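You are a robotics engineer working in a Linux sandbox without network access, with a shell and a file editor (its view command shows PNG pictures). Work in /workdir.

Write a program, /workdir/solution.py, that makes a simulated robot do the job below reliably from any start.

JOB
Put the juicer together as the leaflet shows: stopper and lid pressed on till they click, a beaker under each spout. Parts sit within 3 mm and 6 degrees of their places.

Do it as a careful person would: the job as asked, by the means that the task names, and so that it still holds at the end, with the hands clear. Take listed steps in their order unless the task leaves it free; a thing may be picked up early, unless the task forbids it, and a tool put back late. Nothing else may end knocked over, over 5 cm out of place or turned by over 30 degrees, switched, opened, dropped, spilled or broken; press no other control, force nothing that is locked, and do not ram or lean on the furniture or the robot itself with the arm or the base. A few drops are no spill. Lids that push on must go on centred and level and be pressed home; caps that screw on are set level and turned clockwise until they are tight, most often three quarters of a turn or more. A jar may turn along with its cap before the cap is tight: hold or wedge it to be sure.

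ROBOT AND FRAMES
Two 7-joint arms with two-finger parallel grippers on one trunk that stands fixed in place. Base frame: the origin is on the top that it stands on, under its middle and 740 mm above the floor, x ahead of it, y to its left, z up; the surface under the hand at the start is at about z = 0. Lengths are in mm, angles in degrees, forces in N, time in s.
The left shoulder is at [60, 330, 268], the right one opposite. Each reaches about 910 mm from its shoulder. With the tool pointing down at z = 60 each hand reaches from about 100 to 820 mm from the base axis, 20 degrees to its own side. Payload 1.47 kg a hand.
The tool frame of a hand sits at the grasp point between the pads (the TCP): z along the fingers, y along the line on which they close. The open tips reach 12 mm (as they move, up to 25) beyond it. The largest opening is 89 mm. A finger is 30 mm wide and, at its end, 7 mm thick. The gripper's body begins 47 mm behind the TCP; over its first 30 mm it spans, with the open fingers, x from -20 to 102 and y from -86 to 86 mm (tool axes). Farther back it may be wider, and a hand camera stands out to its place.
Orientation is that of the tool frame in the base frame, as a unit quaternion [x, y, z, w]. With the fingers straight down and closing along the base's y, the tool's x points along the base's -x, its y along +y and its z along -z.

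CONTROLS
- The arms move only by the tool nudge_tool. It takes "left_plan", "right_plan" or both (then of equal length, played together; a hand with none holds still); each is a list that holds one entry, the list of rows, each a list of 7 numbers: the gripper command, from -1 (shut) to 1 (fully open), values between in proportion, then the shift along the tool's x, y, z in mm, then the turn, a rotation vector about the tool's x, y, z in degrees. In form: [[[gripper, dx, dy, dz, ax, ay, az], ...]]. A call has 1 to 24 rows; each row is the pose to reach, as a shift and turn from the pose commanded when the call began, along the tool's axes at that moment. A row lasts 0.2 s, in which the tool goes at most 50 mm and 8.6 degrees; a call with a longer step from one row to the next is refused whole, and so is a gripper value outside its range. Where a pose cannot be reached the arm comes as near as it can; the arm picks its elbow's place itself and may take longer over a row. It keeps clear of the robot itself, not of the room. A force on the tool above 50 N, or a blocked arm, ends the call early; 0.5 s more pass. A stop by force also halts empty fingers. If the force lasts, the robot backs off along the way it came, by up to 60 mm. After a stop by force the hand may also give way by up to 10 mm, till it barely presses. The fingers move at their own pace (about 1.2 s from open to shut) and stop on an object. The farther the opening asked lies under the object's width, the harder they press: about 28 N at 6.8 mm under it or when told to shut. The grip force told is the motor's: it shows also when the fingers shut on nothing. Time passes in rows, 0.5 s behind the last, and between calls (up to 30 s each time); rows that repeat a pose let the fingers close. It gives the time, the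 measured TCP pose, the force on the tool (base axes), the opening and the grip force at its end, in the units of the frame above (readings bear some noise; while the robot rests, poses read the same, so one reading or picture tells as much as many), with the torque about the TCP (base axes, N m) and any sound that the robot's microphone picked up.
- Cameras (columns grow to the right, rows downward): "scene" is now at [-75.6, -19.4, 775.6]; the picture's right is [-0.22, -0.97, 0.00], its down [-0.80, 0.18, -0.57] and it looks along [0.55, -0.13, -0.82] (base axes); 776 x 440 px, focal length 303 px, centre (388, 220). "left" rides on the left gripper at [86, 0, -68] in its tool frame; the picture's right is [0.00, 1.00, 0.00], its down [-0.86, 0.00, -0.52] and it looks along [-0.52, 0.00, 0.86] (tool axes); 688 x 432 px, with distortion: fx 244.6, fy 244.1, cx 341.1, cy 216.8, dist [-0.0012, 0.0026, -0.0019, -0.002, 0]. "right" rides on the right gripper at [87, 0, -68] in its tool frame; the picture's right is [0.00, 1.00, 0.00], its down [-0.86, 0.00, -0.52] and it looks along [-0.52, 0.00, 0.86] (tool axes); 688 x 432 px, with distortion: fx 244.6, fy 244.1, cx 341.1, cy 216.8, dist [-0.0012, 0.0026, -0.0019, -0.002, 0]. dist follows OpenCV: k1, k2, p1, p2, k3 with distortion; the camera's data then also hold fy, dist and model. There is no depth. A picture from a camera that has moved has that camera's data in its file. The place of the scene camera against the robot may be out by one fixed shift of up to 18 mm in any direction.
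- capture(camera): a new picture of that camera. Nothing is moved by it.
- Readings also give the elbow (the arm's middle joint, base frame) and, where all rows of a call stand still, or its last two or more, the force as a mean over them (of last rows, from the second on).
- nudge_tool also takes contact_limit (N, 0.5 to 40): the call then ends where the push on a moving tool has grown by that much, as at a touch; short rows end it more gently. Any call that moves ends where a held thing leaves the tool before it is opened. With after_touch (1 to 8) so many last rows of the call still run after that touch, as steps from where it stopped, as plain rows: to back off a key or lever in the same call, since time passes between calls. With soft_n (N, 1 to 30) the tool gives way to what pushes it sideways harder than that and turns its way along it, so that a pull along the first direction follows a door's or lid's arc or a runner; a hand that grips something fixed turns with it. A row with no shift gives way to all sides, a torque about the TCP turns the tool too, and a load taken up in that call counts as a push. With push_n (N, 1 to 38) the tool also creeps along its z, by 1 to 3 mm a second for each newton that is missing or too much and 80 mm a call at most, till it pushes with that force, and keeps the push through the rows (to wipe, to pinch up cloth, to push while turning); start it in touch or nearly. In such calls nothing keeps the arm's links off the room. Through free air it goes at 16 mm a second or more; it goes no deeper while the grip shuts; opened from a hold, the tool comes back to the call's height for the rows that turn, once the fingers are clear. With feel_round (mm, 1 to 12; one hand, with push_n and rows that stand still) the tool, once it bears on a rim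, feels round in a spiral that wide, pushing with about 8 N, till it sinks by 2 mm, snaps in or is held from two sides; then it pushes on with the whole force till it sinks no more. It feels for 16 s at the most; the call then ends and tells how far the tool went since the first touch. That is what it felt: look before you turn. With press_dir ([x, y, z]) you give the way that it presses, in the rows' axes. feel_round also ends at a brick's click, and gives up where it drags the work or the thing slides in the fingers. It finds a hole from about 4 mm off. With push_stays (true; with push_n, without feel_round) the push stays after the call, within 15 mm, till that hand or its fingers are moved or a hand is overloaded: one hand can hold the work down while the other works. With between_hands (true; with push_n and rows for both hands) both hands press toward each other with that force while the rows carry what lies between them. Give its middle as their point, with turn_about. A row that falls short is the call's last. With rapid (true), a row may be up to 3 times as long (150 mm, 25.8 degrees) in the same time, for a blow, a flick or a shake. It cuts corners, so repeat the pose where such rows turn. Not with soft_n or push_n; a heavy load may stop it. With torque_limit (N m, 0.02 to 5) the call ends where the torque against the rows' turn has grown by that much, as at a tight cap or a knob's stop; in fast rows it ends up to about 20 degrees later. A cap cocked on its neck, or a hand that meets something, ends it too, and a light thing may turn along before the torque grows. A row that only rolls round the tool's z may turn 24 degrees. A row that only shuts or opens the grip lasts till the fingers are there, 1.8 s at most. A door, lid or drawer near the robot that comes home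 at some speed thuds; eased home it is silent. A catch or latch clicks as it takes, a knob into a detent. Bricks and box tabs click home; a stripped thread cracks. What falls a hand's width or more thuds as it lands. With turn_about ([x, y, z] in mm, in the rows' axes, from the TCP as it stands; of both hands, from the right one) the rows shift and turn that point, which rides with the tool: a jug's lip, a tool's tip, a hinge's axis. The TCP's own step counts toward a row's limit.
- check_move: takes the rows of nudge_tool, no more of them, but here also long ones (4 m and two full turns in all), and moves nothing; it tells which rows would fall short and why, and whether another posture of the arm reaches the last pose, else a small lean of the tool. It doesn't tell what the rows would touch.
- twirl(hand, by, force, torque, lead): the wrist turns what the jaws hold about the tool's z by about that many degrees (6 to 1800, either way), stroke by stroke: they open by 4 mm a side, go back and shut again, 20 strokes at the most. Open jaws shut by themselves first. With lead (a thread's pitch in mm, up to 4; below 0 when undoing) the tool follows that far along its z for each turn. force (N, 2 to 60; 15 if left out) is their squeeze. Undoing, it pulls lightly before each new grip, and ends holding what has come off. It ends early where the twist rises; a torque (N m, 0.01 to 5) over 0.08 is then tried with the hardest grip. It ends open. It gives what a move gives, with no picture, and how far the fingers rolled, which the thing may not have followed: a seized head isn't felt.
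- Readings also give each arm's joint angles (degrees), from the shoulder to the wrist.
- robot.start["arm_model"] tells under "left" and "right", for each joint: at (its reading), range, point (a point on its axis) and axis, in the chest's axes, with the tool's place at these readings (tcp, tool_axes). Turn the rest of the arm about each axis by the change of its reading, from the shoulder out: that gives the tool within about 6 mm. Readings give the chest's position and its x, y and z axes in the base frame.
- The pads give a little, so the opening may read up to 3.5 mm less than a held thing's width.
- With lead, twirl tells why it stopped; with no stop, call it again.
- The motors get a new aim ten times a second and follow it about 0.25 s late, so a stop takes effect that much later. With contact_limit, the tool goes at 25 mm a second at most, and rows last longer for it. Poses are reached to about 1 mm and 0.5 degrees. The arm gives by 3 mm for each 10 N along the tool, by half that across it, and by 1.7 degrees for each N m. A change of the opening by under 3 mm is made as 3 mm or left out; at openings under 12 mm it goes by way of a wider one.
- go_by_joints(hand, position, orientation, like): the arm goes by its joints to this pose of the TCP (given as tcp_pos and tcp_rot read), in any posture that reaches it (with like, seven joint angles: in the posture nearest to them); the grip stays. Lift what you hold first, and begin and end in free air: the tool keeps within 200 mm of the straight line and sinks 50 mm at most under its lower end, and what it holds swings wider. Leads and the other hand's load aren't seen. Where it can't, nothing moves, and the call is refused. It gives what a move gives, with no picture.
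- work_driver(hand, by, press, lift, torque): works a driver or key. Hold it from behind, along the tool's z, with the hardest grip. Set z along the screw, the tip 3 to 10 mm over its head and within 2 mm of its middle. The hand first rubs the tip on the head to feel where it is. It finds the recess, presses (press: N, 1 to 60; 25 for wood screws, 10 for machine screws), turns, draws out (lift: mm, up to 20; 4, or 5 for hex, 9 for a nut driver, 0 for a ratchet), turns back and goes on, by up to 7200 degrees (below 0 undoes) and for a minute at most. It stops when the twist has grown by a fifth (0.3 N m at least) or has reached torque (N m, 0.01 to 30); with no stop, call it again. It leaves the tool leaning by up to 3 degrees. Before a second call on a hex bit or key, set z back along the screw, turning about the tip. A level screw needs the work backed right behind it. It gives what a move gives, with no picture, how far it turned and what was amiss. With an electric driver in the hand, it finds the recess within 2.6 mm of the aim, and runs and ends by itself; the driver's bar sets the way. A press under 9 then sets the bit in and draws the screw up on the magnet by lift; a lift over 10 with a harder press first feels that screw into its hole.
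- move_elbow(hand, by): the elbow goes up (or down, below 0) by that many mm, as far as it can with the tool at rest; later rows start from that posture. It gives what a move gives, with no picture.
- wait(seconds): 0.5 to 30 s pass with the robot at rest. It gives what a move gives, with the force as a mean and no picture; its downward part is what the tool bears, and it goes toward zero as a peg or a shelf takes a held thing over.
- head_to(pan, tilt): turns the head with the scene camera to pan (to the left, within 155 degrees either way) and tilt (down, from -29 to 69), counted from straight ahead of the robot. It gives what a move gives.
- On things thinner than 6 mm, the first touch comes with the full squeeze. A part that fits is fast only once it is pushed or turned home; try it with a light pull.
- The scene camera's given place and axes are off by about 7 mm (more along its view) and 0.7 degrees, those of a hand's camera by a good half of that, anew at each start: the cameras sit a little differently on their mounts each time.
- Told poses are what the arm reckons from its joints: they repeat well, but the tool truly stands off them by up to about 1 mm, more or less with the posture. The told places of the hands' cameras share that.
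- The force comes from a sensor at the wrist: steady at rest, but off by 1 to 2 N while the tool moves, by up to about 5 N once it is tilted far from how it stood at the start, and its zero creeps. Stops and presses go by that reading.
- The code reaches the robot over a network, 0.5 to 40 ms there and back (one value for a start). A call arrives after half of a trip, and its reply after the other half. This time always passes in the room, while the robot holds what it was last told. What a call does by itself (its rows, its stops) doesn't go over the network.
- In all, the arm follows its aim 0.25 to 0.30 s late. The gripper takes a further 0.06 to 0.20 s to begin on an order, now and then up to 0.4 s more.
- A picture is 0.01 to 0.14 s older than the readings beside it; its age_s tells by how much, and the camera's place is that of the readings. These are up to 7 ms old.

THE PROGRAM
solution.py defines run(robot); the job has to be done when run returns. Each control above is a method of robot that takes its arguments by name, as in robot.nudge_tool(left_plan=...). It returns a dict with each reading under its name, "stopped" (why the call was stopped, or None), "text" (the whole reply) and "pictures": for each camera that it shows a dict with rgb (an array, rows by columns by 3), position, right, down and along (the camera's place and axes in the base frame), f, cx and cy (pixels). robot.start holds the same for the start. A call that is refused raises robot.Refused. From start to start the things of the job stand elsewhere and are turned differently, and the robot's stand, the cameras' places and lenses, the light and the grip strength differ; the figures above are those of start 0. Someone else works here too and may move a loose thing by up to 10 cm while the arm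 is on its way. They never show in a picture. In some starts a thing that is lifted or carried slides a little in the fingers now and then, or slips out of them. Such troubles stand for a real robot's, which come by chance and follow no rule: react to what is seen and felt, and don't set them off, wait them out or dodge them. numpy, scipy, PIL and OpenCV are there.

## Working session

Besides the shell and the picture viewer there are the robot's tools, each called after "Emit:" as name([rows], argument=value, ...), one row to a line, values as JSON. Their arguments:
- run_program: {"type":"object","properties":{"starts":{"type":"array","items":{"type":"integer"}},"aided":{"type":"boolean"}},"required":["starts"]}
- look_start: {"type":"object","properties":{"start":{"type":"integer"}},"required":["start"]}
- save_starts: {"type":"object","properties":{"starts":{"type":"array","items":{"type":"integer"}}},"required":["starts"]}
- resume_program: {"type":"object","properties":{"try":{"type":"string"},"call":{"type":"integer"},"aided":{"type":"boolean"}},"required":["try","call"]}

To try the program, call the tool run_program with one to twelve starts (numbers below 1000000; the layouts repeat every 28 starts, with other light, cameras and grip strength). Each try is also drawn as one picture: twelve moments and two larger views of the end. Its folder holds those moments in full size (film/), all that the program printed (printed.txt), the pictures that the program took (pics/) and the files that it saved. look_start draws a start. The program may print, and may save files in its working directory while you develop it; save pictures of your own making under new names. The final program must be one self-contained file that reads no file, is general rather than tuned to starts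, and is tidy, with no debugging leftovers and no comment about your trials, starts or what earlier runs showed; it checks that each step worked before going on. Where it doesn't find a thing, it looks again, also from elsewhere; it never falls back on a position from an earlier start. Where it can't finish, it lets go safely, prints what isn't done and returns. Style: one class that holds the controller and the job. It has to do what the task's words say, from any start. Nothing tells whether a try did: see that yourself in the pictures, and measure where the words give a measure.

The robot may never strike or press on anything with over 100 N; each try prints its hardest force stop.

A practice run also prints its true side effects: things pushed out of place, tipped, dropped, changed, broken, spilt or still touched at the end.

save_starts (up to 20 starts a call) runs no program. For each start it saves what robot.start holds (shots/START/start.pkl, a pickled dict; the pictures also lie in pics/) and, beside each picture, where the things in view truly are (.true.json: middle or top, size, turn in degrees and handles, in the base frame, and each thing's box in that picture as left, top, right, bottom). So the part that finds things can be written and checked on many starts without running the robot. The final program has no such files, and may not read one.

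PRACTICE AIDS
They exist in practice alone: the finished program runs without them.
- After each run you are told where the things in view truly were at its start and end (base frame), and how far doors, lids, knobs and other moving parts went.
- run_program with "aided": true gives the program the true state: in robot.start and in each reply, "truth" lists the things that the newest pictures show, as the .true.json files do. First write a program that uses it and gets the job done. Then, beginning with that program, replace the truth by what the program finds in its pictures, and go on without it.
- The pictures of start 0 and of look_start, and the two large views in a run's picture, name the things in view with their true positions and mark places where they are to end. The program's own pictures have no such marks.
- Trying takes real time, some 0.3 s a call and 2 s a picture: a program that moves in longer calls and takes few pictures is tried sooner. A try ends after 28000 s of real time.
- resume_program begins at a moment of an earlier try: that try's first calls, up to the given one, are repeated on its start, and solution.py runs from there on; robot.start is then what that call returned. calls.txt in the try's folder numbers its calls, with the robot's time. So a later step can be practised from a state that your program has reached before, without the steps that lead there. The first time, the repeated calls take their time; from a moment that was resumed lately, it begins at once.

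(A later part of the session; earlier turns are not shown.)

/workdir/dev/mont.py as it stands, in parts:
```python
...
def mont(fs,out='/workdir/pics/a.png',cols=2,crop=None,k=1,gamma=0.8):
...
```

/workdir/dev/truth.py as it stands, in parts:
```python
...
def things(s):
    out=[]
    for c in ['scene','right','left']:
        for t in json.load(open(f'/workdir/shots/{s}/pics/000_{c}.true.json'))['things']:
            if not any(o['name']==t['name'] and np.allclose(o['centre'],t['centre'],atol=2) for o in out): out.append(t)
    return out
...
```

```bash
cd /workdir; sed -n 441,880p src/d_job.py; cat dev/dbg.py dev/build.py dev/t8.py
```

```text
        stacked = not on_table(part.kind, frames[0])
        least = 4 if opening == grip.leave and not stacked else 1
        ways = ways_out(tools, frames @ pinches, grip.depth, rise)[:1 if stacked else 2 if len(grip.radii) > 1 else 4]

        def rubbing(chosen, paths):
            points = carry(inverse(frames[chosen, None]) @ paths, shell)
            return tightness(distance(points, part.kind, pose(), 5).min((1, 2), initial=5), 1, 5)

        still = self.rate(hand, tools[:, None], shell, others, least)
        still[still < UNFIT] += rubbing(still < UNFIT, tools[still < UNFIT, None])
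        loaded, empty = np.tile(still + UNFIT, (2, len(ways), 1))
        for number, way in enumerate(ways):
            chosen = (still < UNFIT) & (np.maximum(loaded.min(0), empty.min(0)) > still + 3 + number)
            if chosen.any():
                shifts = pose(way[chosen])
                cost = self.rate(hand, shifts @ tools[chosen, None], shell, others, least) + number
                empty[number, chosen] = cost + rubbing(chosen, shifts @ tools[chosen, None])
                if not stacked:
                    load = carry(shifts @ frames[chosen, None], part_points(part.kind)).reshape(len(cost), -1, 3)
                    cost += np.minimum(self.crowding(load, 0, others + self.fixtures, -2, 10), 60)
                loaded[number, chosen] = cost
        each = np.arange(len(tools))
        return np.maximum(loaded.min(0), empty.min(0)), ways[loaded.argmin(0), each], ways[empty.argmin(0), each]

    def grasp_costs(self, part, frame, rise, opening):
        """The cost of each of a part's grasps at a pose, by hand."""
        options = grasps(part)
        frames = np.tile(frame, (len(options.tools), 1, 1))
        return np.array([self.rate_ways(hand, part, frames, inverse(options.tools), options.pinches, rise, opening)[0]
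                         for hand in HANDS]) + (options.leans / 30) ** 2

    def setting_costs(self, part, goal):
        return self.grasp_costs(part, seat(goal), goal.rise, GRIPS[part.kind].leave)

    def taking_costs(self, part):
        """Grasps like those that have failed count for worse."""
        cost = self.grasp_costs(part, part.pose, self.pick_rise(part), GRIPS[part.kind].come)
        tools = grasps(part).tools
        for hand, tool in part.failed:
            cost[list(HANDS).index(hand)] += 4 + 15 * (norm(tools[:, :3, :3] - tool[:3, :3]).max(1) < 0.45)
        return cost + [[2 * (hand != self.hand)] for hand in HANDS]

    def pick_rise(self, part):
        return PICK_RISE if on_table(part.kind, part.pose) else self.goal.rise

    def free_spots(self, part, near):
        """Stops on the bare table, the roomiest and nearest to a place first."""
        grid = np.mgrid[160:560:20, -700:500:20, 20:21].reshape(3, -1).T.astype(float)
        room = np.min([distance(grid, thing.kind, thing.pose, 200)
                       for thing in without(self.things(), part) + self.fixtures] + [self.clutter_distance(grid)], 0)
        room -= norm(part_points(part.kind)[:, :2]).max()
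        merit = np.where(room > 12, np.minimum(room, 70) - 0.2 * norm(grid[:, :2] - near), -np.inf)
        spots = []
        while len(spots) < 5 and np.isfinite(merit.max()):
            spots.append(grid[merit.argmax(), :2])
            merit[norm(grid[:, :2] - spots[-1]) < 70] = -np.inf
        return [table_goal(*place, yaw) for place in spots for yaw in range(0, PERIOD.get(part.kind, 90), 90)]

    def plan(self, part, goal):
        """The hand and grasp that bring a part to its goal, or to a stop from where that can be done."""
        taking, setting = self.taking_costs(part), self.setting_costs(part, goal)
        D.log('plan', part.kind, 'taking', taking.min(1), 'setting', setting.min(1))  #D
        if part.kind == 'beaker' and goal.final and setting.min() > 20:
            starts = [(push.cost + 10, stop, self.setting_costs(part, stop)) for push, stop in self.push_starts(part)]
            D.log('  push starts', [(round(c), round(s.min())) for c, _, s in starts])  #D
            _, goal, setting = min([(0, goal, setting)] + starts, key=lambda entry: entry[0] + entry[2].min())
        best, enough = best_grasp(part.kind, taking, setting), taking.min() + setting.min() + 30
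        for stop in self.free_spots(part, MIDDLE) if max(taking.min(), setting.min()) < UNFIT else ():
            if best.cost < enough:
                break
            there = self.setting_costs(part, stop)
            first = best_grasp(part.kind, taking, there)
            first.cost = max(first.cost, best_grasp(part.kind, there, setting).cost) + 15
            D.log('  stop', seat(stop)[:2, 3], first.cost)  #D
            if first.cost < best.cost:
                best, goal = first, stop
        D.log('  ->', best.hand, round(best.cost, 1), 'lean', grasps(part).leans[best.index], goal.final)  #D
        if best.cost >= UNFIT:
            raise RuntimeError(f'no hand can bring the {part.kind} to its place')
        return best, goal

    def best_push(self, part, places, tools, opening):
        """The cheapest of some pushes, each given by the part's poses before and after and the tool's pose after."""
        others, shell = without(self.things(), part), hand_points(opening)
        back = places[:, 0, :3, 3] - places[:, 1, :3, 3]
        back *= 1 + 14 / norm(back)[:, None]
        paths = pose(np.stack([0 * back, back / 2, back, back + (0, 0, 40), back + (0, 0, 80)], 1)) @ tools[:, None]
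        cost = self.either_hand(paths, shell, others) + norm(back) / 20
        for frames, poses, least in ((places[:, 1:], paths[:, :1], -4), (places[:, :1], paths[:, 2:], 4)):
            cost += UNFIT * (distance(carry(inverse(frames) @ poses, shell), part.kind, pose(), 10).min((1, 2)) < least)
        swept = carry(np.linspace(places[:, 0], places[:, 1], 4, axis=1), part_points(part.kind))
        cost += np.minimum(self.crowding(swept.reshape(len(tools), -1, 3), 0, others, 1, 8), UNFIT)
        side, best = np.unravel_index(cost.argmin(), cost.shape)
        return Record(cost=cost.min(), hand=list(HANDS)[side], path=paths[best], opening=opening, end=places[best, 1])

    def plan_push(self, part, place):
        """The way to push a beaker from a place to its goal. The fingers centre it if it stands a little aside."""
        target = seat(self.goal)[:3, 3]
        length, bearing = norm((target - place)[:2]), np.degrees(np.arctan2(*(target - place)[1::-1]))
        headings = [bearing + turn for turn in range(-45, 46, 15) if length * abs(np.sin(np.radians(turn))) < 2.5]
        places = [upright(*target[:2], 0, heading) @ upright(x=[-length - 0.1, 0]) for heading in headings]
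        tools = [push_poses(target, heading) for heading in headings]
        return self.best_push(part, np.repeat(places, len(PUSH.leans), 0), np.concatenate(tools), PUSH.opening)

    def plan_shove(self, holder):
        """The way to push the stopper's holder off the beakers' places with the shut fingers; None if it is off."""
        beakers = carry(self.beaker_places(), circle(26, 8, count=72)).reshape(-1, 3)
        if distance(beakers, 'holder', holder.pose).min() > 4:
            return None
        places, tools = [], []
        for start in holder.pose @ upright(yaw=np.arange(0, 360, 90)):
            clear = [end for end in start @ upright(x=np.arange(SHOVE, 0, -2))
                     if distance(beakers, 'holder', end).min() > 4]
            for end in clear[-8:][:1]:
                for (heading, behind), lean in product(((0, 15), (90, 8), (180, 15), (270, 8)), (0, -15, 15)):
                    places.append([start, end])
                    tools.append(end @ tool_pose((-22.5 - behind, 0, 9), heading, lean) @ upright(z=-tip_reach(0)))
        return self.best_push(holder, np.array(places), np.array(tools), 0) if places else None

    def push_starts(self, part):
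        """The best few stops from which a beaker can be pushed to its goal, each with that push."""
        places = np.vstack([circle(length, 0, *seat(self.goal)[:2, 3], 24) for length in (25, 45, 70)])
        room = np.min([distance(places + (0, 0, 50), thing.kind, thing.pose)
                       for thing in without(self.things(), part) + self.fixtures], 0)
        starts = [(self.plan_push(part, place), table_goal(*place[:2])) for place in places[room > 36]]
        return sorted((start for start in starts if start[0].cost < UNFIT), key=lambda start: start[0].cost)[:8]

    # ------------------------------------------------------------ taking and setting down

    def holds(self):
        return self.gap(self.held.hand) > 0.6 * GRIPS[self.held.part.kind].width

    def check_hold(self):
        if not self.holds():
            raise RuntimeError(f'the {self.held.part.kind} slipped out of the fingers')

    def still_there(self, part, planned):
        """Looks at a part that the hand is coming for. If it is not where it was, backs out and finds it."""
        picture = self.look(self.hand)
        seen = self.track(picture, part, doubt(part), 6)
        moved = twist(inverse(planned) @ part.pose)
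        if seen is not False and norm(moved[:3]) < 8 and norm(moved[3:]) < 8:
            return True
        self.back_out()
        if not seen:
            self.find_again(part, picture)
        return False

    def take(self, part, hand, index):
        """Takes a part with a grasp. Gives False if it does not stand where the grasp was chosen."""
        grip, planned, options = GRIPS[part.kind], part.pose, grasps(part)
        grasp, pinch = options.tools[index], options.pinches[index]
        _, (way_out,), (way_in,) = self.rate_ways(hand, part, planned[None], inverse(grasp)[None], pinch[None],
                                                  self.pick_rise(part), grip.come)
        part.failed.append((hand, grasp))
        self.travel(hand, pose(way_in[5]) @ planned @ grasp, grip.come)
        for stage in ((5, 3), (3, 1, 0)):
            if not self.still_there(part, planned):
                part.failed.pop()
                return False
            if not self.feel_along(hand, pose(way_in[list(stage)]) @ part.pose @ grasp):
                raise RuntimeError(f'the fingers met something on their way to the {part.kind}')
        self.grip(hand, 0)
        if abs(self.gap(hand) - grip.width) > 3.5:
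            self.grip(hand, min(max(grip.come, self.gap(hand) + 10), WIDE))
            raise RuntimeError(f'the fingers did not close on the {part.kind}')
        self.held = Record(part=part, hand=hand, place=inverse(grasp), pinch=pinch)
        part.failed.pop()
        part.pressed = False
        if not self.leave(hand, self.aim[hand], way_out):
            raise RuntimeError(f'the {part.kind} did not come away')
        return True

    def holding_at(self, goal, turn):
        """The tool's pose with the held part at a goal, turned so about its axis."""
        return seat(goal) @ upright(yaw=turn) @ inverse(self.held.place)

    def carry_over(self, goal):
        """Brings the held part over a goal. Gives its turn there, the way in and the way out."""
        hand, part = self.held.hand, self.held.part
        turns = np.arange(0, 360, PERIOD.get(part.kind, 15))
        places, pinches = (np.tile(frame, (len(turns), 1, 1)) for frame in (self.held.place, self.held.pinch))
        cost, ways_in, ways_back = self.rate_ways(hand, part, seat(goal) @ upright(yaw=turns), places, pinches,
                                                  goal.rise, GRIPS[part.kind].leave)
        best = cost.argmin()
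        D.log('carry', part.kind, round(cost.min(), 1), 'turn', turns[best], ways_in[best, 3], ways_back[best, 3])  #D
        if cost[best] >= UNFIT:
            raise RuntimeError(f'the {part.kind} cannot be set down there as it sits in the fingers')
        self.travel(hand, pose(ways_in[best, 5]) @ self.holding_at(goal, turns[best]), 0)
        return turns[best], ways_in[best], ways_back[best]

    def line_up(self, goal):
        """Looks at the held part and its goal, and moves till the one hovers right over the other."""
        hand, chosen = self.held.hand, None
        for _ in range(8):
            picture = self.look(hand)
            self.check_hold()
            self.see_held(picture)
            if chosen:
                if goal.final and self.see_juicer(picture) and goal.support is not self.base:
                    self.track(picture, goal.support, RIDING, 1)
                target = pose(chosen[1][5]) @ self.holding_at(goal, chosen[0])
                change = twist(inverse(self.aim[hand]) @ target)
                if norm(change[:3]) < 15 and norm(change[3:]) < 8:
                    if self.glide(hand, target) and norm(change[:3]) < 4 and norm(change[3:]) < 2.5:
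                        return chosen
                    continue
            chosen = self.carry_over(goal)
        raise RuntimeError(f'the {self.held.part.kind} does not come to rest over its place')

    def set_down(self, goal):
        """Brings the held part to a goal, feels it go home, and lets go."""
        hand, part = self.held.hand, self.held.part
        proud = SNAP_TRAVEL.get(part.kind, 0) * goal.final
        for aside in TRIES:
            turn, way_in, way_out = self.line_up(goal)
            home = pose((*aside, 0)) @ self.holding_at(goal, turn)
            if self.feel_along(hand, pose([way_in[5], way_in[3], (0, 0, proud + 6)][not any(aside):]) @ home):
                self.feel_along(hand, [raised(home, -6)], 1.5, 4)
            self.check_hold()
            short = self.tool(hand)[:3, 3] - home[:3, 3]
            D.log('set', part.kind, 'aside', aside, 'short', short, self.reading[hand + '_contact_force'])  #D
            if part.clicked or (norm(short[:2]) < 4 and -4 < short[2] < proud + 5.5):
                break
            self.back_out()
        else:
            raise RuntimeError(f'the {part.kind} does not go into its place')
        if part.kind == 'stopper' and goal.final:
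            self.press(hand, part, 30)
        self.grip(hand, GRIPS[part.kind].leave)
        self.held = None
        put(part, seat(goal) @ upright(yaw=turn))
        self.leave(hand, self.aim[hand], way_out)

    def press(self, hand, part, most):
        """Pushes down in small steps till a part clicks or the force has grown by so much, and eases off."""
        rest, start = self.lift_force(hand), self.aim[hand]
        for depth in np.arange(2, 40, 2):
            if part.clicked or self.lift_force(hand) - rest > most or self.tool(hand)[2, 3] < start[2, 3] - 12:
                break
            self.glide(hand, raised(start, -depth))
            D.log('  press', self.tool(hand)[2, 3].round(1), round(self.lift_force(hand) - rest, 1))  #D
        self.glide(hand, raised(start, self.tool(hand)[2, 3] - start[2, 3]), 6)

    def press_on(self, part):
        """Presses a part home with the finger tips, in its middle."""
        opening, top, headings = PRESSES[part.kind]
        tools = part.pose @ tool_pose((0, 0, top + tip_reach(opening)), headings)
< truncated lines 249-252 >
...NFIT:
            raise RuntimeError(f'no hand reaches the {part.kind} to press it')
        self.travel(list(HANDS)[side], paths[best, -1], opening)
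        part.pressed = True
        if self.feel_along(self.hand, [raised(tools[best], 8)]):
            self.glide(self.hand, raised(tools[best], -5), 1.5, touch=4)
            D.log('press_on', round(self.tool(self.hand)[2, 3] - tools[best, 2, 3], 1))  #D
            self.press(self.hand, part, 36)
        self.back_out()

    def push(self, part, push):
        """Pushes a thing as planned. Gives False if it or the juicer does not stand where it was."""
        before, planned = self.base.pose, part.pose
        self.travel(push.hand, push.path[-1], push.opening)
        self.see_juicer(self.look(push.hand))
        shift = self.base.pose @ inverse(before)
        if norm((shift @ push.end - push.end)[:3, 3]) > 4 or not self.still_there(part, planned):
            return False
        path = shift @ push.path
        if not (self.feel_along(push.hand, path[[4, 2]]) and self.feel_along(push.hand, path[:1], 3)):
            raise RuntimeError(f'the hand met something while pushing the {part.kind}')
        put(part, shift @ push.end)
        self.back_out()
        return True

    def recover(self):
        """After a failed step: backs out, sets down what is still held, and finds the part again."""
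        self.back_out()
        for stop in self.free_spots(self.held.part, self.tool(self.hand)[:2, 3]) if self.held else ():
            if self.held and self.holds():
                try:
                    self.set_down(stop)
                except RuntimeError:
                    self.back_out()
        if self.held:
            self.let_go()
        if any(part is self.part for part in self.loose):
            self.find_again(self.part)

    def let_go(self):
        """Opens the fingers where the hand is, after lowering what they hold till it stands on something."""
        hand, part = self.held.hand, self.held.part
        if self.holds():
            self.feel_along(hand, [raised(self.aim[hand], -self.aim[hand][2, 3])])
            self.grip(hand, min(self.gap(hand) + 12, WIDE))
        frame = self.tool(hand) @ self.held.place
        self.held = None
        put(part, upright(*middle(part.kind, frame)[:2], 0, yaw_of(frame)))
        self.back_out()

    # ------------------------------------------------------------ the steps

    def begin(self, step):
        """Sets a step's goal, and its part: the loose one of that kind that is nearest."""
        kind, support, offset, rise = step
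        while not (self.base and any(part.kind == kind for part in self.loose)):
            if self.tours >= 6:
                raise RuntimeError(f'the {kind if self.base else "base"} is not to be seen')
            self.survey()
        support = next(thing for thing in self.things() if thing.kind == support)
        self.goal = Record(support=support, offset=offset, rise=rise, final=True)
        self.part = min((part for part in self.loose if part.kind == kind),
                        key=lambda part: norm(part.pose[:2, 3] - seat(self.goal)[:2, 3]))
        return self.part

    def is_home(self, part, limit):
        error = inverse(seat(self.goal)) @ part.pose
        turn = wrap(yaw_of(error)) * (PERIOD.get(part.kind) == 360)
        return norm(error[:2, 3]) < limit and abs(error[2, 3]) < limit and tilt_of(error) < 4 and abs(turn) < 5

    def measure(self, part, pictures):
        """Measures how a part that was let go stands to the juicer. Gives whether the pictures show that."""
        standing, places = on_table(part.kind, part.pose), []
        for picture in pictures:
            if (self.see_juicer(picture) or not standing) and self.track(picture, part, doubt(part), 5):
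                places.append(inverse(self.base.pose) @ part.pose)
        if places:
            places[-1][:3, 3] = np.mean([place[:3, 3] for place in places], 0)
            put(part, self.base.pose @ places[-1])
        D.measured(self, part, places)  #D
        return bool(places)

    def bring(self, part):
        """Brings a part to its goal or nearer to it. Gives whether it should now be there."""
        near = norm(part.pose[:2, 3] - seat(self.goal)[:2, 3]) < 90
        if part.kind == 'beaker' and near and tilt_of(part.pose) < 5:
            push = self.plan_push(part, part.pose[:3, 3])
            D.log('push', push.hand, round(push.cost, 1), (seat(self.goal) - part.pose)[:2, 3])  #D
            if push.cost < UNFIT:
                return self.push(part, push)
        grasp, goal = self.plan(part, self.goal)
        if not self.take(part, grasp.hand, grasp.index):
            return False
        self.set_down(goal)
        return goal.final or part.kind == 'beaker'

    def built_in(self, part):
        """Whether the juicer, as it will stand when a part is wanted, leaves a hand much less room for it."""
        loose, now, built = self.loose, self.taking_costs(part).min(), {'base': self.base}
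        for kind, support, offset, _ in STEPS[:[step[0] for step in STEPS].index(part.kind)]:
            built[kind] = body(built[support].pose @ pose(offset), KNOWN, kind)
        self.loose = [thing for thing in loose if thing.kind not in built] + without(built.values(), self.base)
        later = self.taking_costs(part).min()
        self.loose = loose
        D.log('built in', part.kind, round(now), round(later))  #D
        return now < min(later - 25, UNFIT)

    def make_room(self):
        """Moves one thing that would be in the juicer's way or be boxed in by it. Gives whether there was any."""
        for part in without(self.loose, self.part):
            push = part.kind == 'holder' and self.plan_shove(part)
            if push and push.cost < UNFIT:
                self.part, self.goal = part, table_goal(*push.end[:2, 3])
                self.push(part, push)
                return True
            if part.kind != 'holder' and apart(part, self.base) < 450 and self.built_in(part):
                for stop in self.free_spots(part, MIDDLE)[:1]:
                    self.part, self.goal = part, stop
                    self.bring(part)
                    return True
        return False

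    def attempt(self, step, number):
        """One go at a step. Gives whether the part is then in its place."""
        part = self.begin(step)
        if number < 5 and not self.placed and self.make_room():
            return False
        limit = min(0.2 * number, 1.2) + (1.5 if part.kind == 'beaker' else 3)
        if not part.clicked and (part.pressed or not self.is_home(part, limit)) and not self.bring(part):
            return False
        if not (part.clicked or (part.kind != 'beaker' and self.measure(part, [self.look(self.hand)]))
                or self.measure(part, self.views_of(part, 2))):
            self.find_again(part)
            return False
        for _ in range(2):
            if part.kind in SNAP_TRAVEL and not part.clicked and self.is_home(part, limit + 2):
                self.press_on(part)
        if not (part.clicked if part.kind in SNAP_TRAVEL else self.is_home(part, limit)):
            return False
        self.loose = without(self.loose, part)
        self.placed[step] = part
        if part.kind != 'beaker':
            put(part, upright(*seat(self.goal)[:3, 3], yaw_of(part.pose)))
            self.base.riders.append(part)
        return True

    def do_step(self, step):
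        """Tries a step till it is done. Gives whether it is."""
        troubled = False
        for number in range(14):
            try:
                if troubled:
                    self.recover()
                troubled = False
                if self.attempt(step, number):
                    D.stage(self, step[0])  #D
                    return True
            except RuntimeError as trouble:
                print(f'{step[0]}: {trouble}')
                D.trouble(self, trouble)  #D
                troubled = True
        return False

    def run(self):
        """Does the steps in their order, checks the first beaker again, and leaves the hands clear."""
        done = all(self.do_step(step) for step in STEPS)
        if done:
            self.loose.append(self.placed.pop(STEPS[-2]))
            done = self.do_step(STEPS[-2])
        print('The juicer is put together.' if done else
              'Not done: ' + ', '.join(step[0] for step in STEPS if step not in self.placed))
        try:
            self.back_out()
            if self.held:
                self.recover()
            for hand in (self.hand, OTHER[self.hand]):
                self.park(hand)
        except RuntimeError as trouble:
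            print(f'The hands are not parked: {trouble}')


def run(robot):
    JuicerJob(robot).run()
import os, time, pickle, sys
os.environ['OMP_NUM_THREADS']='1'
cv2.setNumThreads(1)
np.set_printoptions(precision=1,suppress=True,linewidth=200,legacy='1.25')
class D:
    n=0; t0=time.time(); pics=[]; land=[]; fails=0; out=None; stages=[]
    def log(*a):
        D.out=D.out or open('dbg.txt','w'); print(f'[{D.n}]',*a,file=D.out,flush=True)
    def call(j,c,a):
        D.n+=1; r=j.reading
        if r.get('stopped') and 'as much as was asked' not in r['stopped']: D.log('STOPPED',c,r['stopped'],j.tool(j.hand)[:3,3])
        if r.get('heard'): D.log('heard',r['heard'])
    def route(h,c,i,j):
        if c>40: D.log('route',h,round(c,1),i,j-5)
    def landed(j,h,q=None):
        e=twist(j.tool(h)@inverse(j.aim[h])); e[:3]=j.tool(h)[:3,3]-j.aim[h][:3,3]; D.land.append((D.n,h,q is not None,e,j.joints(h),j.reading[h+'_contact_force'],j.tool(h)))
        if norm(e[:2])>2.5 or (q is not None and abs(q-j.joints(h)).max()>20): D.log('LANDED',h,e,j.joints(h),q)
    def look(j,p):
        D.n+=1; p.n=D.n; p.gap=j.gap(p.hand)
        D.pics.append(dict(n=D.n,hand=p.hand,tool=p.tool,gap=p.gap,mount=p.mount.pose.copy(),things=[(t.kind,t.pose.copy()) for t in j.things()],held=j.held and (j.held.part.kind,j.held.place.copy(),j.held.pinch),table=j.table.get(p.hand)))
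    def note(p,kind,frame,tag,fit):
        next(e for e in D.pics if e['n']==p.n).setdefault('fits',[]).append((kind,frame.copy(),tag,fit))
    def tracked(j,p,t,before,fit,w):
        D.log('track',t.kind+'+'*bool(t.riders),p.hand[0],f'[{p.n}] fit {fit:.2f} w {w:.0f}',twist(inverse(before)@t.pose)); D.note(p,t.kind,t.pose,'track',fit)
    def held(j,p,exp,tag,f):
        h=j.held; D.log('held',h.part.kind,f'gap {p.gap} {tag} {f:.2f}',twist(inverse(exp@h.pinch)@h.part.pose@h.pinch)); D.note(p,h.part.kind,h.part.pose,tag,f)
    def show(t): return f'{t.fit:.2f}@{middle(t.kind,t.pose)}t{tilt_of(t.pose):.0f}'
    def recognised(j,part,c): D.log('recognise',part.kind,*map(D.show,c))
    def measured(j,part,places):
        e=inverse(seat(j.goal))@part.pose; D.log('sits',part.kind,len(places),e[:3,3],f'tilt {tilt_of(e):.1f} turn {yaw_of(e):.1f}')
    def surveyed(j,c):
        D.log('survey wall',j.wall,{h:twist(m.pose) for h,m in j.mounts.items()})
        for t in j.things():
            if t in () or any(t is x for x in c): D.log('    ',t.kind,D.show(t),round(float(yaw_of(t.pose)),1),'next',[round(float(x.fit),2) for x in c if x.kind==t.kind and not any(x is y for y in j.things())])
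        pickle.dump((j.heights,j.wall,[(t.kind,t.pose) for t in j.things()],j.arms),open(f'map{j.tours}.pkl','wb'))
    def trouble(j,t):
        D.fails+=1; D.log('TROUBLE',t); D.save()
        if D.fails>MAXFAIL: raise SystemError('too many troubles')
    def save(): pickle.dump((D.pics,D.land),open('log.pkl','wb'))
    def stage(j,s):
        D.log('== done',s,'clock',j.reading['clock'],'real',round(time.time()-D.t0),'cpu',round(time.process_time())); D.save()
        D.log('   base',j.base.pose[:2,3],round(float(yaw_of(j.base.pose)),2))
        if s==STOPAFTER: raise SystemError('stop')
MAXFAIL=5; STOPAFTER=None
_run=run
def run(robot):
    try: _run(robot)
    except SystemError as e: print('ABORT',e)
    finally: D.save()
import sys,glob,re
s=''.join(open(f).read() for f in sorted(glob.glob('/workdir/src/[a-e]_*.py')))
if 'final' in sys.argv: s=''.join(l for l in s.splitlines(True) if not l.rstrip().endswith('#D'))
else: s+='\n'+open('/workdir/dev/dbg.py').read()+'\n'+'\n'.join(sys.argv[1:])+'\n'
s=re.sub(r'\n{4,}','\n\n\n',s)
open('/workdir/solution.py','w').write(s); compile(s,'solution.py','exec'); print(len(s.splitlines()),'lines')
from dv import *
import dv
np.set_printoptions(precision=0,legacy='1.25')
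V='-v' in sys.argv
class D:
    log=staticmethod(lambda *a: V and print('      ',*a))
dv.D=D
class R: pass
def fake(L):
    r=R(); r.start=TR.start(L); j=JuicerJob(r); T=true_things(L)
    j.base=[t for t in T if t.kind=='base'][0]; j.loose=without(T,j.base)
    G=np.moveaxis(np.mgrid[GROUND],0,-1); H=np.zeros(G.shape[:2])
    for t in TR.things(L):
        if t['name']=='stopper holder': j.loose.append(body(upright(*t['centre'][:2],0,t['yaw']),STANDING,'holder'))
        elif t['name'] not in NAMES:
            l=(np.dstack([G,0*H])-[*t['centre'][:2],0])@upright(yaw=t['yaw'])[:3,:3]
            m=(abs(l[...,0])<t['size'][0]/2+8)&(abs(l[...,1])<t['size'][1]/2+8); H[m]=np.maximum(H[m],np.clip((l[m][:,1]/t['size'][1]+0.5),0,1)*t['size'][2]+10 if t['name']=='leaflet' else t['foot_top_z'][1]+10)
    H[footprints(j.things()+j.fixtures,20)]=0; j.heights=H; j.wall=745; j.room=clutter_room(H)
    real=[f for f in sorted(glob.glob('/workdir/runs/*/map1.pkl')) if int(f.split('start')[1].split('/')[0])%28==L]
    if real: j.heights,j.wall=pickle.load(open(real[-1],'rb'))[:2]; j.room=clutter_room(j.heights)
    j.real=bool(real); return j
if __name__=='__main__':
  for L in [int(a) for a in sys.argv[1:] if a!='-v']:
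    j=fake(L); out=[]; t0=time.time()
    j.begin(STEPS[0])
    for p in without(j.loose,j.part):
        if p.kind=='holder':
            q=j.plan_shove(p)
            if q: out.append(f'SHOVE{q.hand[0]}{q.cost:.0f}{(q.end-p.pose)[:2,3]}'); p.pose=q.end
        elif apart(p,j.base)<450 and j.built_in(p):
            stop=j.free_spots(p,MIDDLE)[0]; g,goal=j.plan(p,stop); out.append(f'EARLY {p.kind}{g.cost:.0f}{seat(goal)[:2,3]}'); p.pose=seat(goal)
    for st in STEPS:
        part=j.begin(st); o=st[0][:4]+':'
        for n in range(3):
            try:
                if part.kind=='beaker' and norm(part.pose[:2,3]-seat(j.goal)[:2,3])<90:
                    p=j.plan_push(part,part.pose[:3,3])
                    if p.cost<UNFIT: o+=f'PUSH{p.hand[0]}{p.cost:.0f}'; j.hand=p.hand; break
                g,goal=j.plan(part,j.goal); o+=f'{g.hand[0]}{g.cost:.0f}/{grasps(part).leans[g.index]}'; j.hand=g.hand
                if goal.final: break
                o+='>'; part.pose=seat(goal)
            except RuntimeError as e: o+='XXXXX'; break
        out.append(o); part.pose=seat(j.goal); j.loose=without(j.loose,part); j.placed[st]=part
    print(L,'R'*j.real,*out,f'{time.time()-t0:.0f}s',flush=True)
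```

```bash
cd /workdir; cat dev/dv.py dev/t13.py dev/mont.py dev/truth.py; ls runs/015_start50 runs/015_start50/pics; python3 - <<E
import sys; sys.path.insert(0,'dev')
import truth as TR
for L in range(28):
    print(L,[(t['name'],[round(v) for v in t['centre']],[round(v) for v in t['size']],round(t['yaw'])) for t in TR.things(L) if t['name'] not in ('motor base','bowl','stopper','cage','strainer','auger','lid','pusher','beaker')][:0], [ (t['name'],[round(v) for v in t['centre'][:2]],round(t['yaw'])) for t in TR.things(L) if 'leaf' in t['name'] or 'base' in t['name']])
print([(t['name'],t['size']) for t in TR.things(0)])
E
```

```text
import sys,json,glob,os,time,pickle
sys.path.insert(0,'/workdir/dev')
for _f in sorted(glob.glob('/workdir/src/[a-e]_*.py')): exec(compile(open(_f).read(),_f,'exec'),globals())
from mont import mont
import truth as TR
np.set_printoptions(precision=2,suppress=True,linewidth=160)
NAMES={'juicer base':'base','juicer bowl':'bowl','wiper cage':'cage','strainer':'strainer','auger':'auger','pusher':'pusher','beaker':'beaker','spout stopper':'stopper','juicer lid':'lid'}
OFF={'base':(0,5.4),'bowl':(1,8),'lid':(0,5.5)}
def true_things(L):
    out=[]
    for t in (TR.things(L) if isinstance(L,int) else L):
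        k=NAMES.get(t['name'])
        if k: out.append(body(upright(t['centre'][0],t['centre'][1],t['foot_top_z'][0],t['yaw'])@upright(*(-np.array(OFF.get(k,(0,0))))),STANDING,k))
    return out
CAM=np.eye(4); CAM[:3,:3]=Rotation.from_matrix(np.array([[0,1,0],[-0.857,0,-0.515],[-0.515,0,0.857]]).T).as_matrix(); CAM[:3,3]=[86.5,0,-68]; CAM=CAM@pose([0.04,-0.25,0.67],[-0.15,0,0])
def load(f,mounts,gap=88.8):
    d=json.load(open(f[:-4]+'.json')); d['rgb']=cv2.imread(f)[...,::-1]; h=f[:-4].split('_')[-1]
    T=pose(d['position']); T[:3,:3]=np.array([d['right'],d['down'],d['along']]).T
    p=develop(d,h,T@inverse(CAM),gap,mounts.setdefault(h,body(pose(),MOUNT))); p.name=f.split('/')[-1][:-4]; p.rgb=d['rgb']; return p
def colourise(ps):
    for h in {p.hand for p in ps}:
        t=table_colour([p for p in ps if p.hand==h])
        for p in ps:
            if p.hand==h: p.colours=colour_maps(p.image,t); p.table=t
def overlay(p,ts,others=(),size=450,pad=10,full=False,draw=True,gamma=0.7):
    uv=np.vstack([trace(p,t.pose,*edges_in_sight(p,t,list(ts)+list(others)))[0] for t in ts])
    if full or len(uv)<3: lo=np.zeros(2,int); hi=np.array(p.image.shape[1::-1])
    else: lo=np.maximum(uv.min(0)-pad,0).astype(int); hi=np.minimum(uv.max(0)+pad,p.image.shape[1::-1]).astype(int)
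    k=size/max(hi-lo)
    im=cv2.resize(p.rgb[lo[1]:hi[1],lo[0]:hi[0],::-1],None,fx=k,fy=k,interpolation=cv2.INTER_CUBIC)
    im=((im/255.)**gamma*255).astype(np.uint8)
    if draw:
        for q in uv: cv2.circle(im,tuple((((q-lo+0.5)*k-0.5)*16).astype(int)),14,(255,255,0),-1,cv2.LINE_AA,4)
    cv2.putText(im,p.name,(2,12),0,0.45,(0,255,255),1)
    return im
def runpic(run,n):
    """picture n of a debug run with its logged state"""
    P,L=pickle.load(open(f'/workdir/runs/{run}/log.pkl','rb')); i=[p['n'] for p in P].index(n); e=P[i]; f=sorted(glob.glob(f'/workdir/runs/{run}/pics/*.png'),key=lambda f:int(f.split('/')[-1].split('_')[0]))[3+i]
    M={e['hand']:body(e['mount'],MOUNT)}; p=load(f,M,e['gap']); p.tool=e['tool']; p.e=e
    if e['table'] is not None: p.colours=colour_maps(p.image,e['table'])
    p.things=[body(f,STANDING,k) for k,f in e['things']]; p.name=run[4:]+f' [{n}]'
    return p
from t8 import *
def rooms(j,hand,tools,shell,things):
    """per tool pose: dict of rooms"""
    arm=j.arms[hand]; q,m=solve(arm,tools); st=strain(arm,q,m); P=carry(tools,shell); S=link_spheres(arm,q)[:,5:]; Rr=LINK_RADII[5:]
    R={'reach':np.where(st<UNFIT,50,-50)}
    for tag,p,r in (('h',P,0),('a',S,Rr)):
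        R[tag+'.clut']=(j.clutter_distance(p)-r).min(1)+8
        for t in things: R[tag+'.'+t.kind+str(int(t.pose[1,3]))]=(distance(p,t.kind,t.pose,150)-r).min(1)-(1 if tag=='h' else 6)
        o=j.arms[OTHER[hand]]
        for n,v in (('tab',p[...,2]-2),('wall',j.wall-4-p[...,0]),('sh',norm(p-arm.points[1])-106),('post',distance(p,'post',pose(),200)-6),('col',distance(p,'column',arm.foot,200)-18),('ocol',distance(p,'column',o.foot,200)-50),('oarm',np.min([norm(p-c)-x-50 for c,x in zip(o.waiting,LINK_RADII)],0))):
            R[tag+'.'+n]=(v-r).min(1)
    return R
def why(j,tools,shell,things,label=lambda i:i,top=2):
    for hand in HANDS:
        R=rooms(j,hand,tools,shell,things); M=np.array(list(R.values())); w=M.min(0)
        for i in np.argsort(-w)[:top]: print('    ',hand,label(i),{k:round(float(v[i])) for k,v in R.items() if v[i]<15})
def upto(L,n):
    j=fake(L)
    for st in STEPS[:n]:
        part=j.begin(st); part.pose=seat(j.goal); j.loose=without(j.loose,part); j.placed[st]=part
    return j,j.begin(STEPS[n])
def why_grasp(j,part,frame,opening):
    o=grasps(part); g=GRIPS[part.kind]; print('  ',part.kind,frame[:3,3])
    why(j,frame@o.tools,hand_points(opening,tip_reach(g.width)),without(j.things(),part),lambda i:(o.leans[i],int(yaw_of(frame@o.pinches[i]))))
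def why_push(j,part):
    t=seat(j.goal)[:3,3]; T=np.concatenate([push_poses(t,h) for h in HEADINGS]); print('   push to',t)
    why(j,T,hand_points(PUSH.opening),without(j.things(),part),lambda i:(HEADINGS[i//10],PUSH.leans[i%10]),3)
if __name__=='__main__':
    j,p=upto(25,8); why_grasp(j,p,p.pose,74); print([(t['name'],t['centre']) for t in TR.things(25) if t['centre'][1]>380])
    j,p=upto(8,8); why_push(j,p); why_grasp(j,p,seat(j.goal),68)
    j,p=upto(0,7); why_push(j,p); why_grasp(j,p,seat(j.goal),68)
    for L in (22,25):
        j,p=upto(L,1); why_grasp(j,p,p.pose,40); j.placed={}; why_grasp(j,p,p.pose,40)
import cv2,glob,sys,numpy as np
def mont(fs,out='/workdir/pics/a.png',cols=2,crop=None,k=1,gamma=0.8):
    ims=[]
    for f in fs:
        im=cv2.imread(f) if isinstance(f,str) else f
        if crop: im=im[crop[1]:crop[3],crop[0]:crop[2]]
        im=((im/255.)**gamma*255).astype(np.uint8)
        if k!=1: im=cv2.resize(im,None,fx=k,fy=k,interpolation=cv2.INTER_CUBIC if k>1 else cv2.INTER_AREA)
        if isinstance(f,str): cv2.putText(im,f.split('/')[-1][:-4],(4,14),0,0.5,(0,255,255),1)
        ims.append(im)
    H=max(i.shape[0] for i in ims);W=max(i.shape[1] for i in ims)
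    ims=[np.pad(i,((0,H-i.shape[0]),(0,W-i.shape[1]),(0,0))) for i in ims]
    while len(ims)%cols: ims.append(ims[0]*0)
    cv2.imwrite(out,np.vstack([np.hstack(ims[i:i+cols]) for i in range(0,len(ims),cols)]))
import json,pickle,glob,numpy as np
def things(s):
    out=[]
    for c in ['scene','right','left']:
        for t in json.load(open(f'/workdir/shots/{s}/pics/000_{c}.true.json'))['things']:
            if not any(o['name']==t['name'] and np.allclose(o['centre'],t['centre'],atol=2) for o in out): out.append(t)
    return out
def start(s): return pickle.load(open(f'/workdir/shots/{s}/start.pkl','rb'))
runs/015_start50:
calls.txt
dbg.txt
film
film.png
log.pkl
map1.pkl
pics
printed.txt
solution.py

runs/015_start50/pics:
000_left.json
000_left.png
000_right.json
000_right.png
000_scene.json
000_scene.png
006_right.json
006_right.png
008_right.json
008_right.png
011_right.json
011_right.png
014_right.json
014_right.png
016_right.json
016_right.png
018_right.json
018_right.png
025_left.json
025_left.png
028_left.json
028_left.png
030_left.json
030_left.png
033_left.json
033_left.png
035_left.json
035_left.png
037_left.json
037_left.png
047_right.json
047_right.png
048_right.json
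048_right.png
060_right.json
060_right.png
064_right.json
064_right.png
073_right.json
073_right.png
078_right.json
078_right.png
088_right.json
088_right.png
092_right.json
092_right.png
096_right.json
096_right.png
099_right.json
099_right.png
102_right.json
102_right.png
105_right.json
105_right.png
110_right.json
110_right.png
112_right.json
112_right.png
116_right.json
116_right.png
120_right.json
120_right.png
123_right.json
123_right.png
126_right.json
126_right.png
130_right.json
130_right.png
133_right.json
133_right.png
136_right.json
136_right.png
140_right.json
140_right.png
0 [] [('juicer base', [522, -141], 73), ('leaflet', [642, 200], -90)]
1 [] [('juicer base', [411, -253], 72), ('leaflet', [649, 89], -91)]
2 [] [('juicer base', [189, -142], -16), ('leaflet', [644, 125], -90)]
3 [] [('juicer base', [261, -169], 34), ('leaflet', [602, 120], -90)]
4 [] [('juicer base', [337, -330], -178), ('leaflet', [638, 117], -88)]
5 [] [('juicer base', [240, 62], 130), ('leaflet', [640, 396], -89)]
6 [] [('juicer base', [220, 137], 42), ('leaflet', [638, 411], -89)]
7 [] [('juicer base', [195, -492], 126), ('leaflet', [641, -225], -93)]
8 [] [('juicer base', [245, 143], -29), ('leaflet', [639, 427], -91)]
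9 [] [('juicer base', [205, -161], -64), ('leaflet', [641, 206], -92)]
10 [] [('juicer base', [233, 81], -152), ('leaflet', [642, 400], -90)]
11 [] [('juicer base', [261, 49], 102), ('leaflet', [643, 390], -91)]
12 [] [('juicer base', [363, 0], -90), ('leaflet', [642, 336], -88)]
13 [] [('juicer base', [395, -135], 89), ('leaflet', [560, 203], -89)]
14 [] [('juicer base', [289, -292], 167), ('leaflet', [642, 0], -90)]
15 [] [('juicer base', [217, -111], 131), ('leaflet', [645, 229], -92)]
16 [] [('juicer base', [420, -160], 87), ('leaflet', [641, 140], -92)]
17 [] [('juicer base', [297, -311], -71), ('leaflet', [640, -24], -91)]
18 [] [('juicer base', [400, 55], -1), ('leaflet', [614, 329], -91)]
19 [] [('juicer base', [321, -116], -24), ('leaflet', [649, 177], -90)]
20 [] [('juicer base', [339, -23], -79), ('leaflet', [612, 198], -92)]
21 [] [('juicer base', [241, -255], 77), ('leaflet', [642, 100], -90)]
22 [] [('juicer base', [508, -367], -93), ('leaflet', [637, -5], -92)]
23 [] [('juicer base', [219, -80], 158), ('leaflet', [642, 200], -90)]
24 [] [('juicer base', [346, -233], 12), ('leaflet', [626, 75], -90)]
25 [] [('juicer base', [336, 46], -83), ('leaflet', [635, 395], -89)]
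26 [] [('juicer base', [287, 143], -112), ('leaflet', [642, 400], -90)]
27 [] [('juicer base', [562, -255], -179), ('leaflet', [642, 100], -90)]
[('juicer base', [148.0, 166.0, 198.0]), ('juicer bowl', [213.0, 136.0, 62.0]), ('wiper cage', [107.0, 107.0, 71.0]), ('strainer', [95.0, 95.0, 85.0]), ('auger', [73.0, 73.0, 98.0]), ('pusher', [50.0, 50.0, 78.0]), ('beaker', [57.0, 56.0, 100.0]), ('beaker', [57.0, 56.0, 100.0]), ('spout stopper', [22.0, 22.0, 26.0]), ('juicer lid', [129.0, 140.0, 115.0]), ('empty carrot pouch', [89.0, 36.0, 119.0]), ('empty kale pouch', [89.0, 36.0, 119.0]), ('stopper holder', [45.0, 45.0, 16.0]), ('leaflet', [420.0, 193.0, 265.0]), ('empty kale pouch', [89.0, 36.0, 119.0]), ('empty carrot pouch', [89.0, 36.0, 119.0])]
```

View /workdir/start0/pics/000_scene.png

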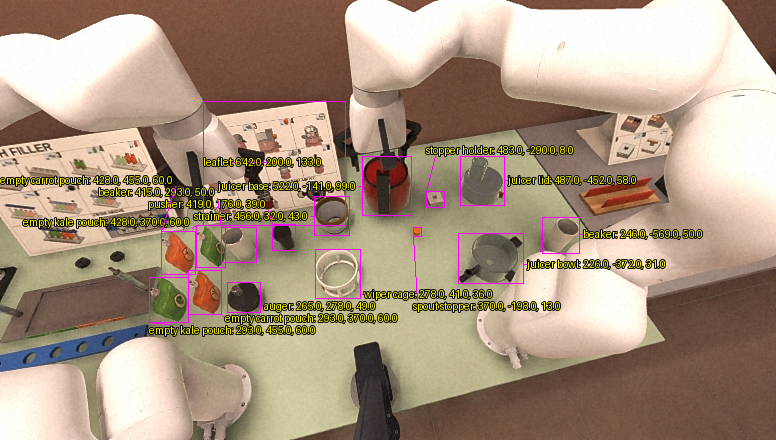

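```bash
cd /workdir; python3 - <<E
import sys; sys.path.insert(0,'dev')
from mont import mont
mont([f'runs/015_start50/pics/{n}.png' for n in ('006_right','008_right','018_right','016_right','025_left','037_left')],cols=2)
E
```

```text
(no output)
```

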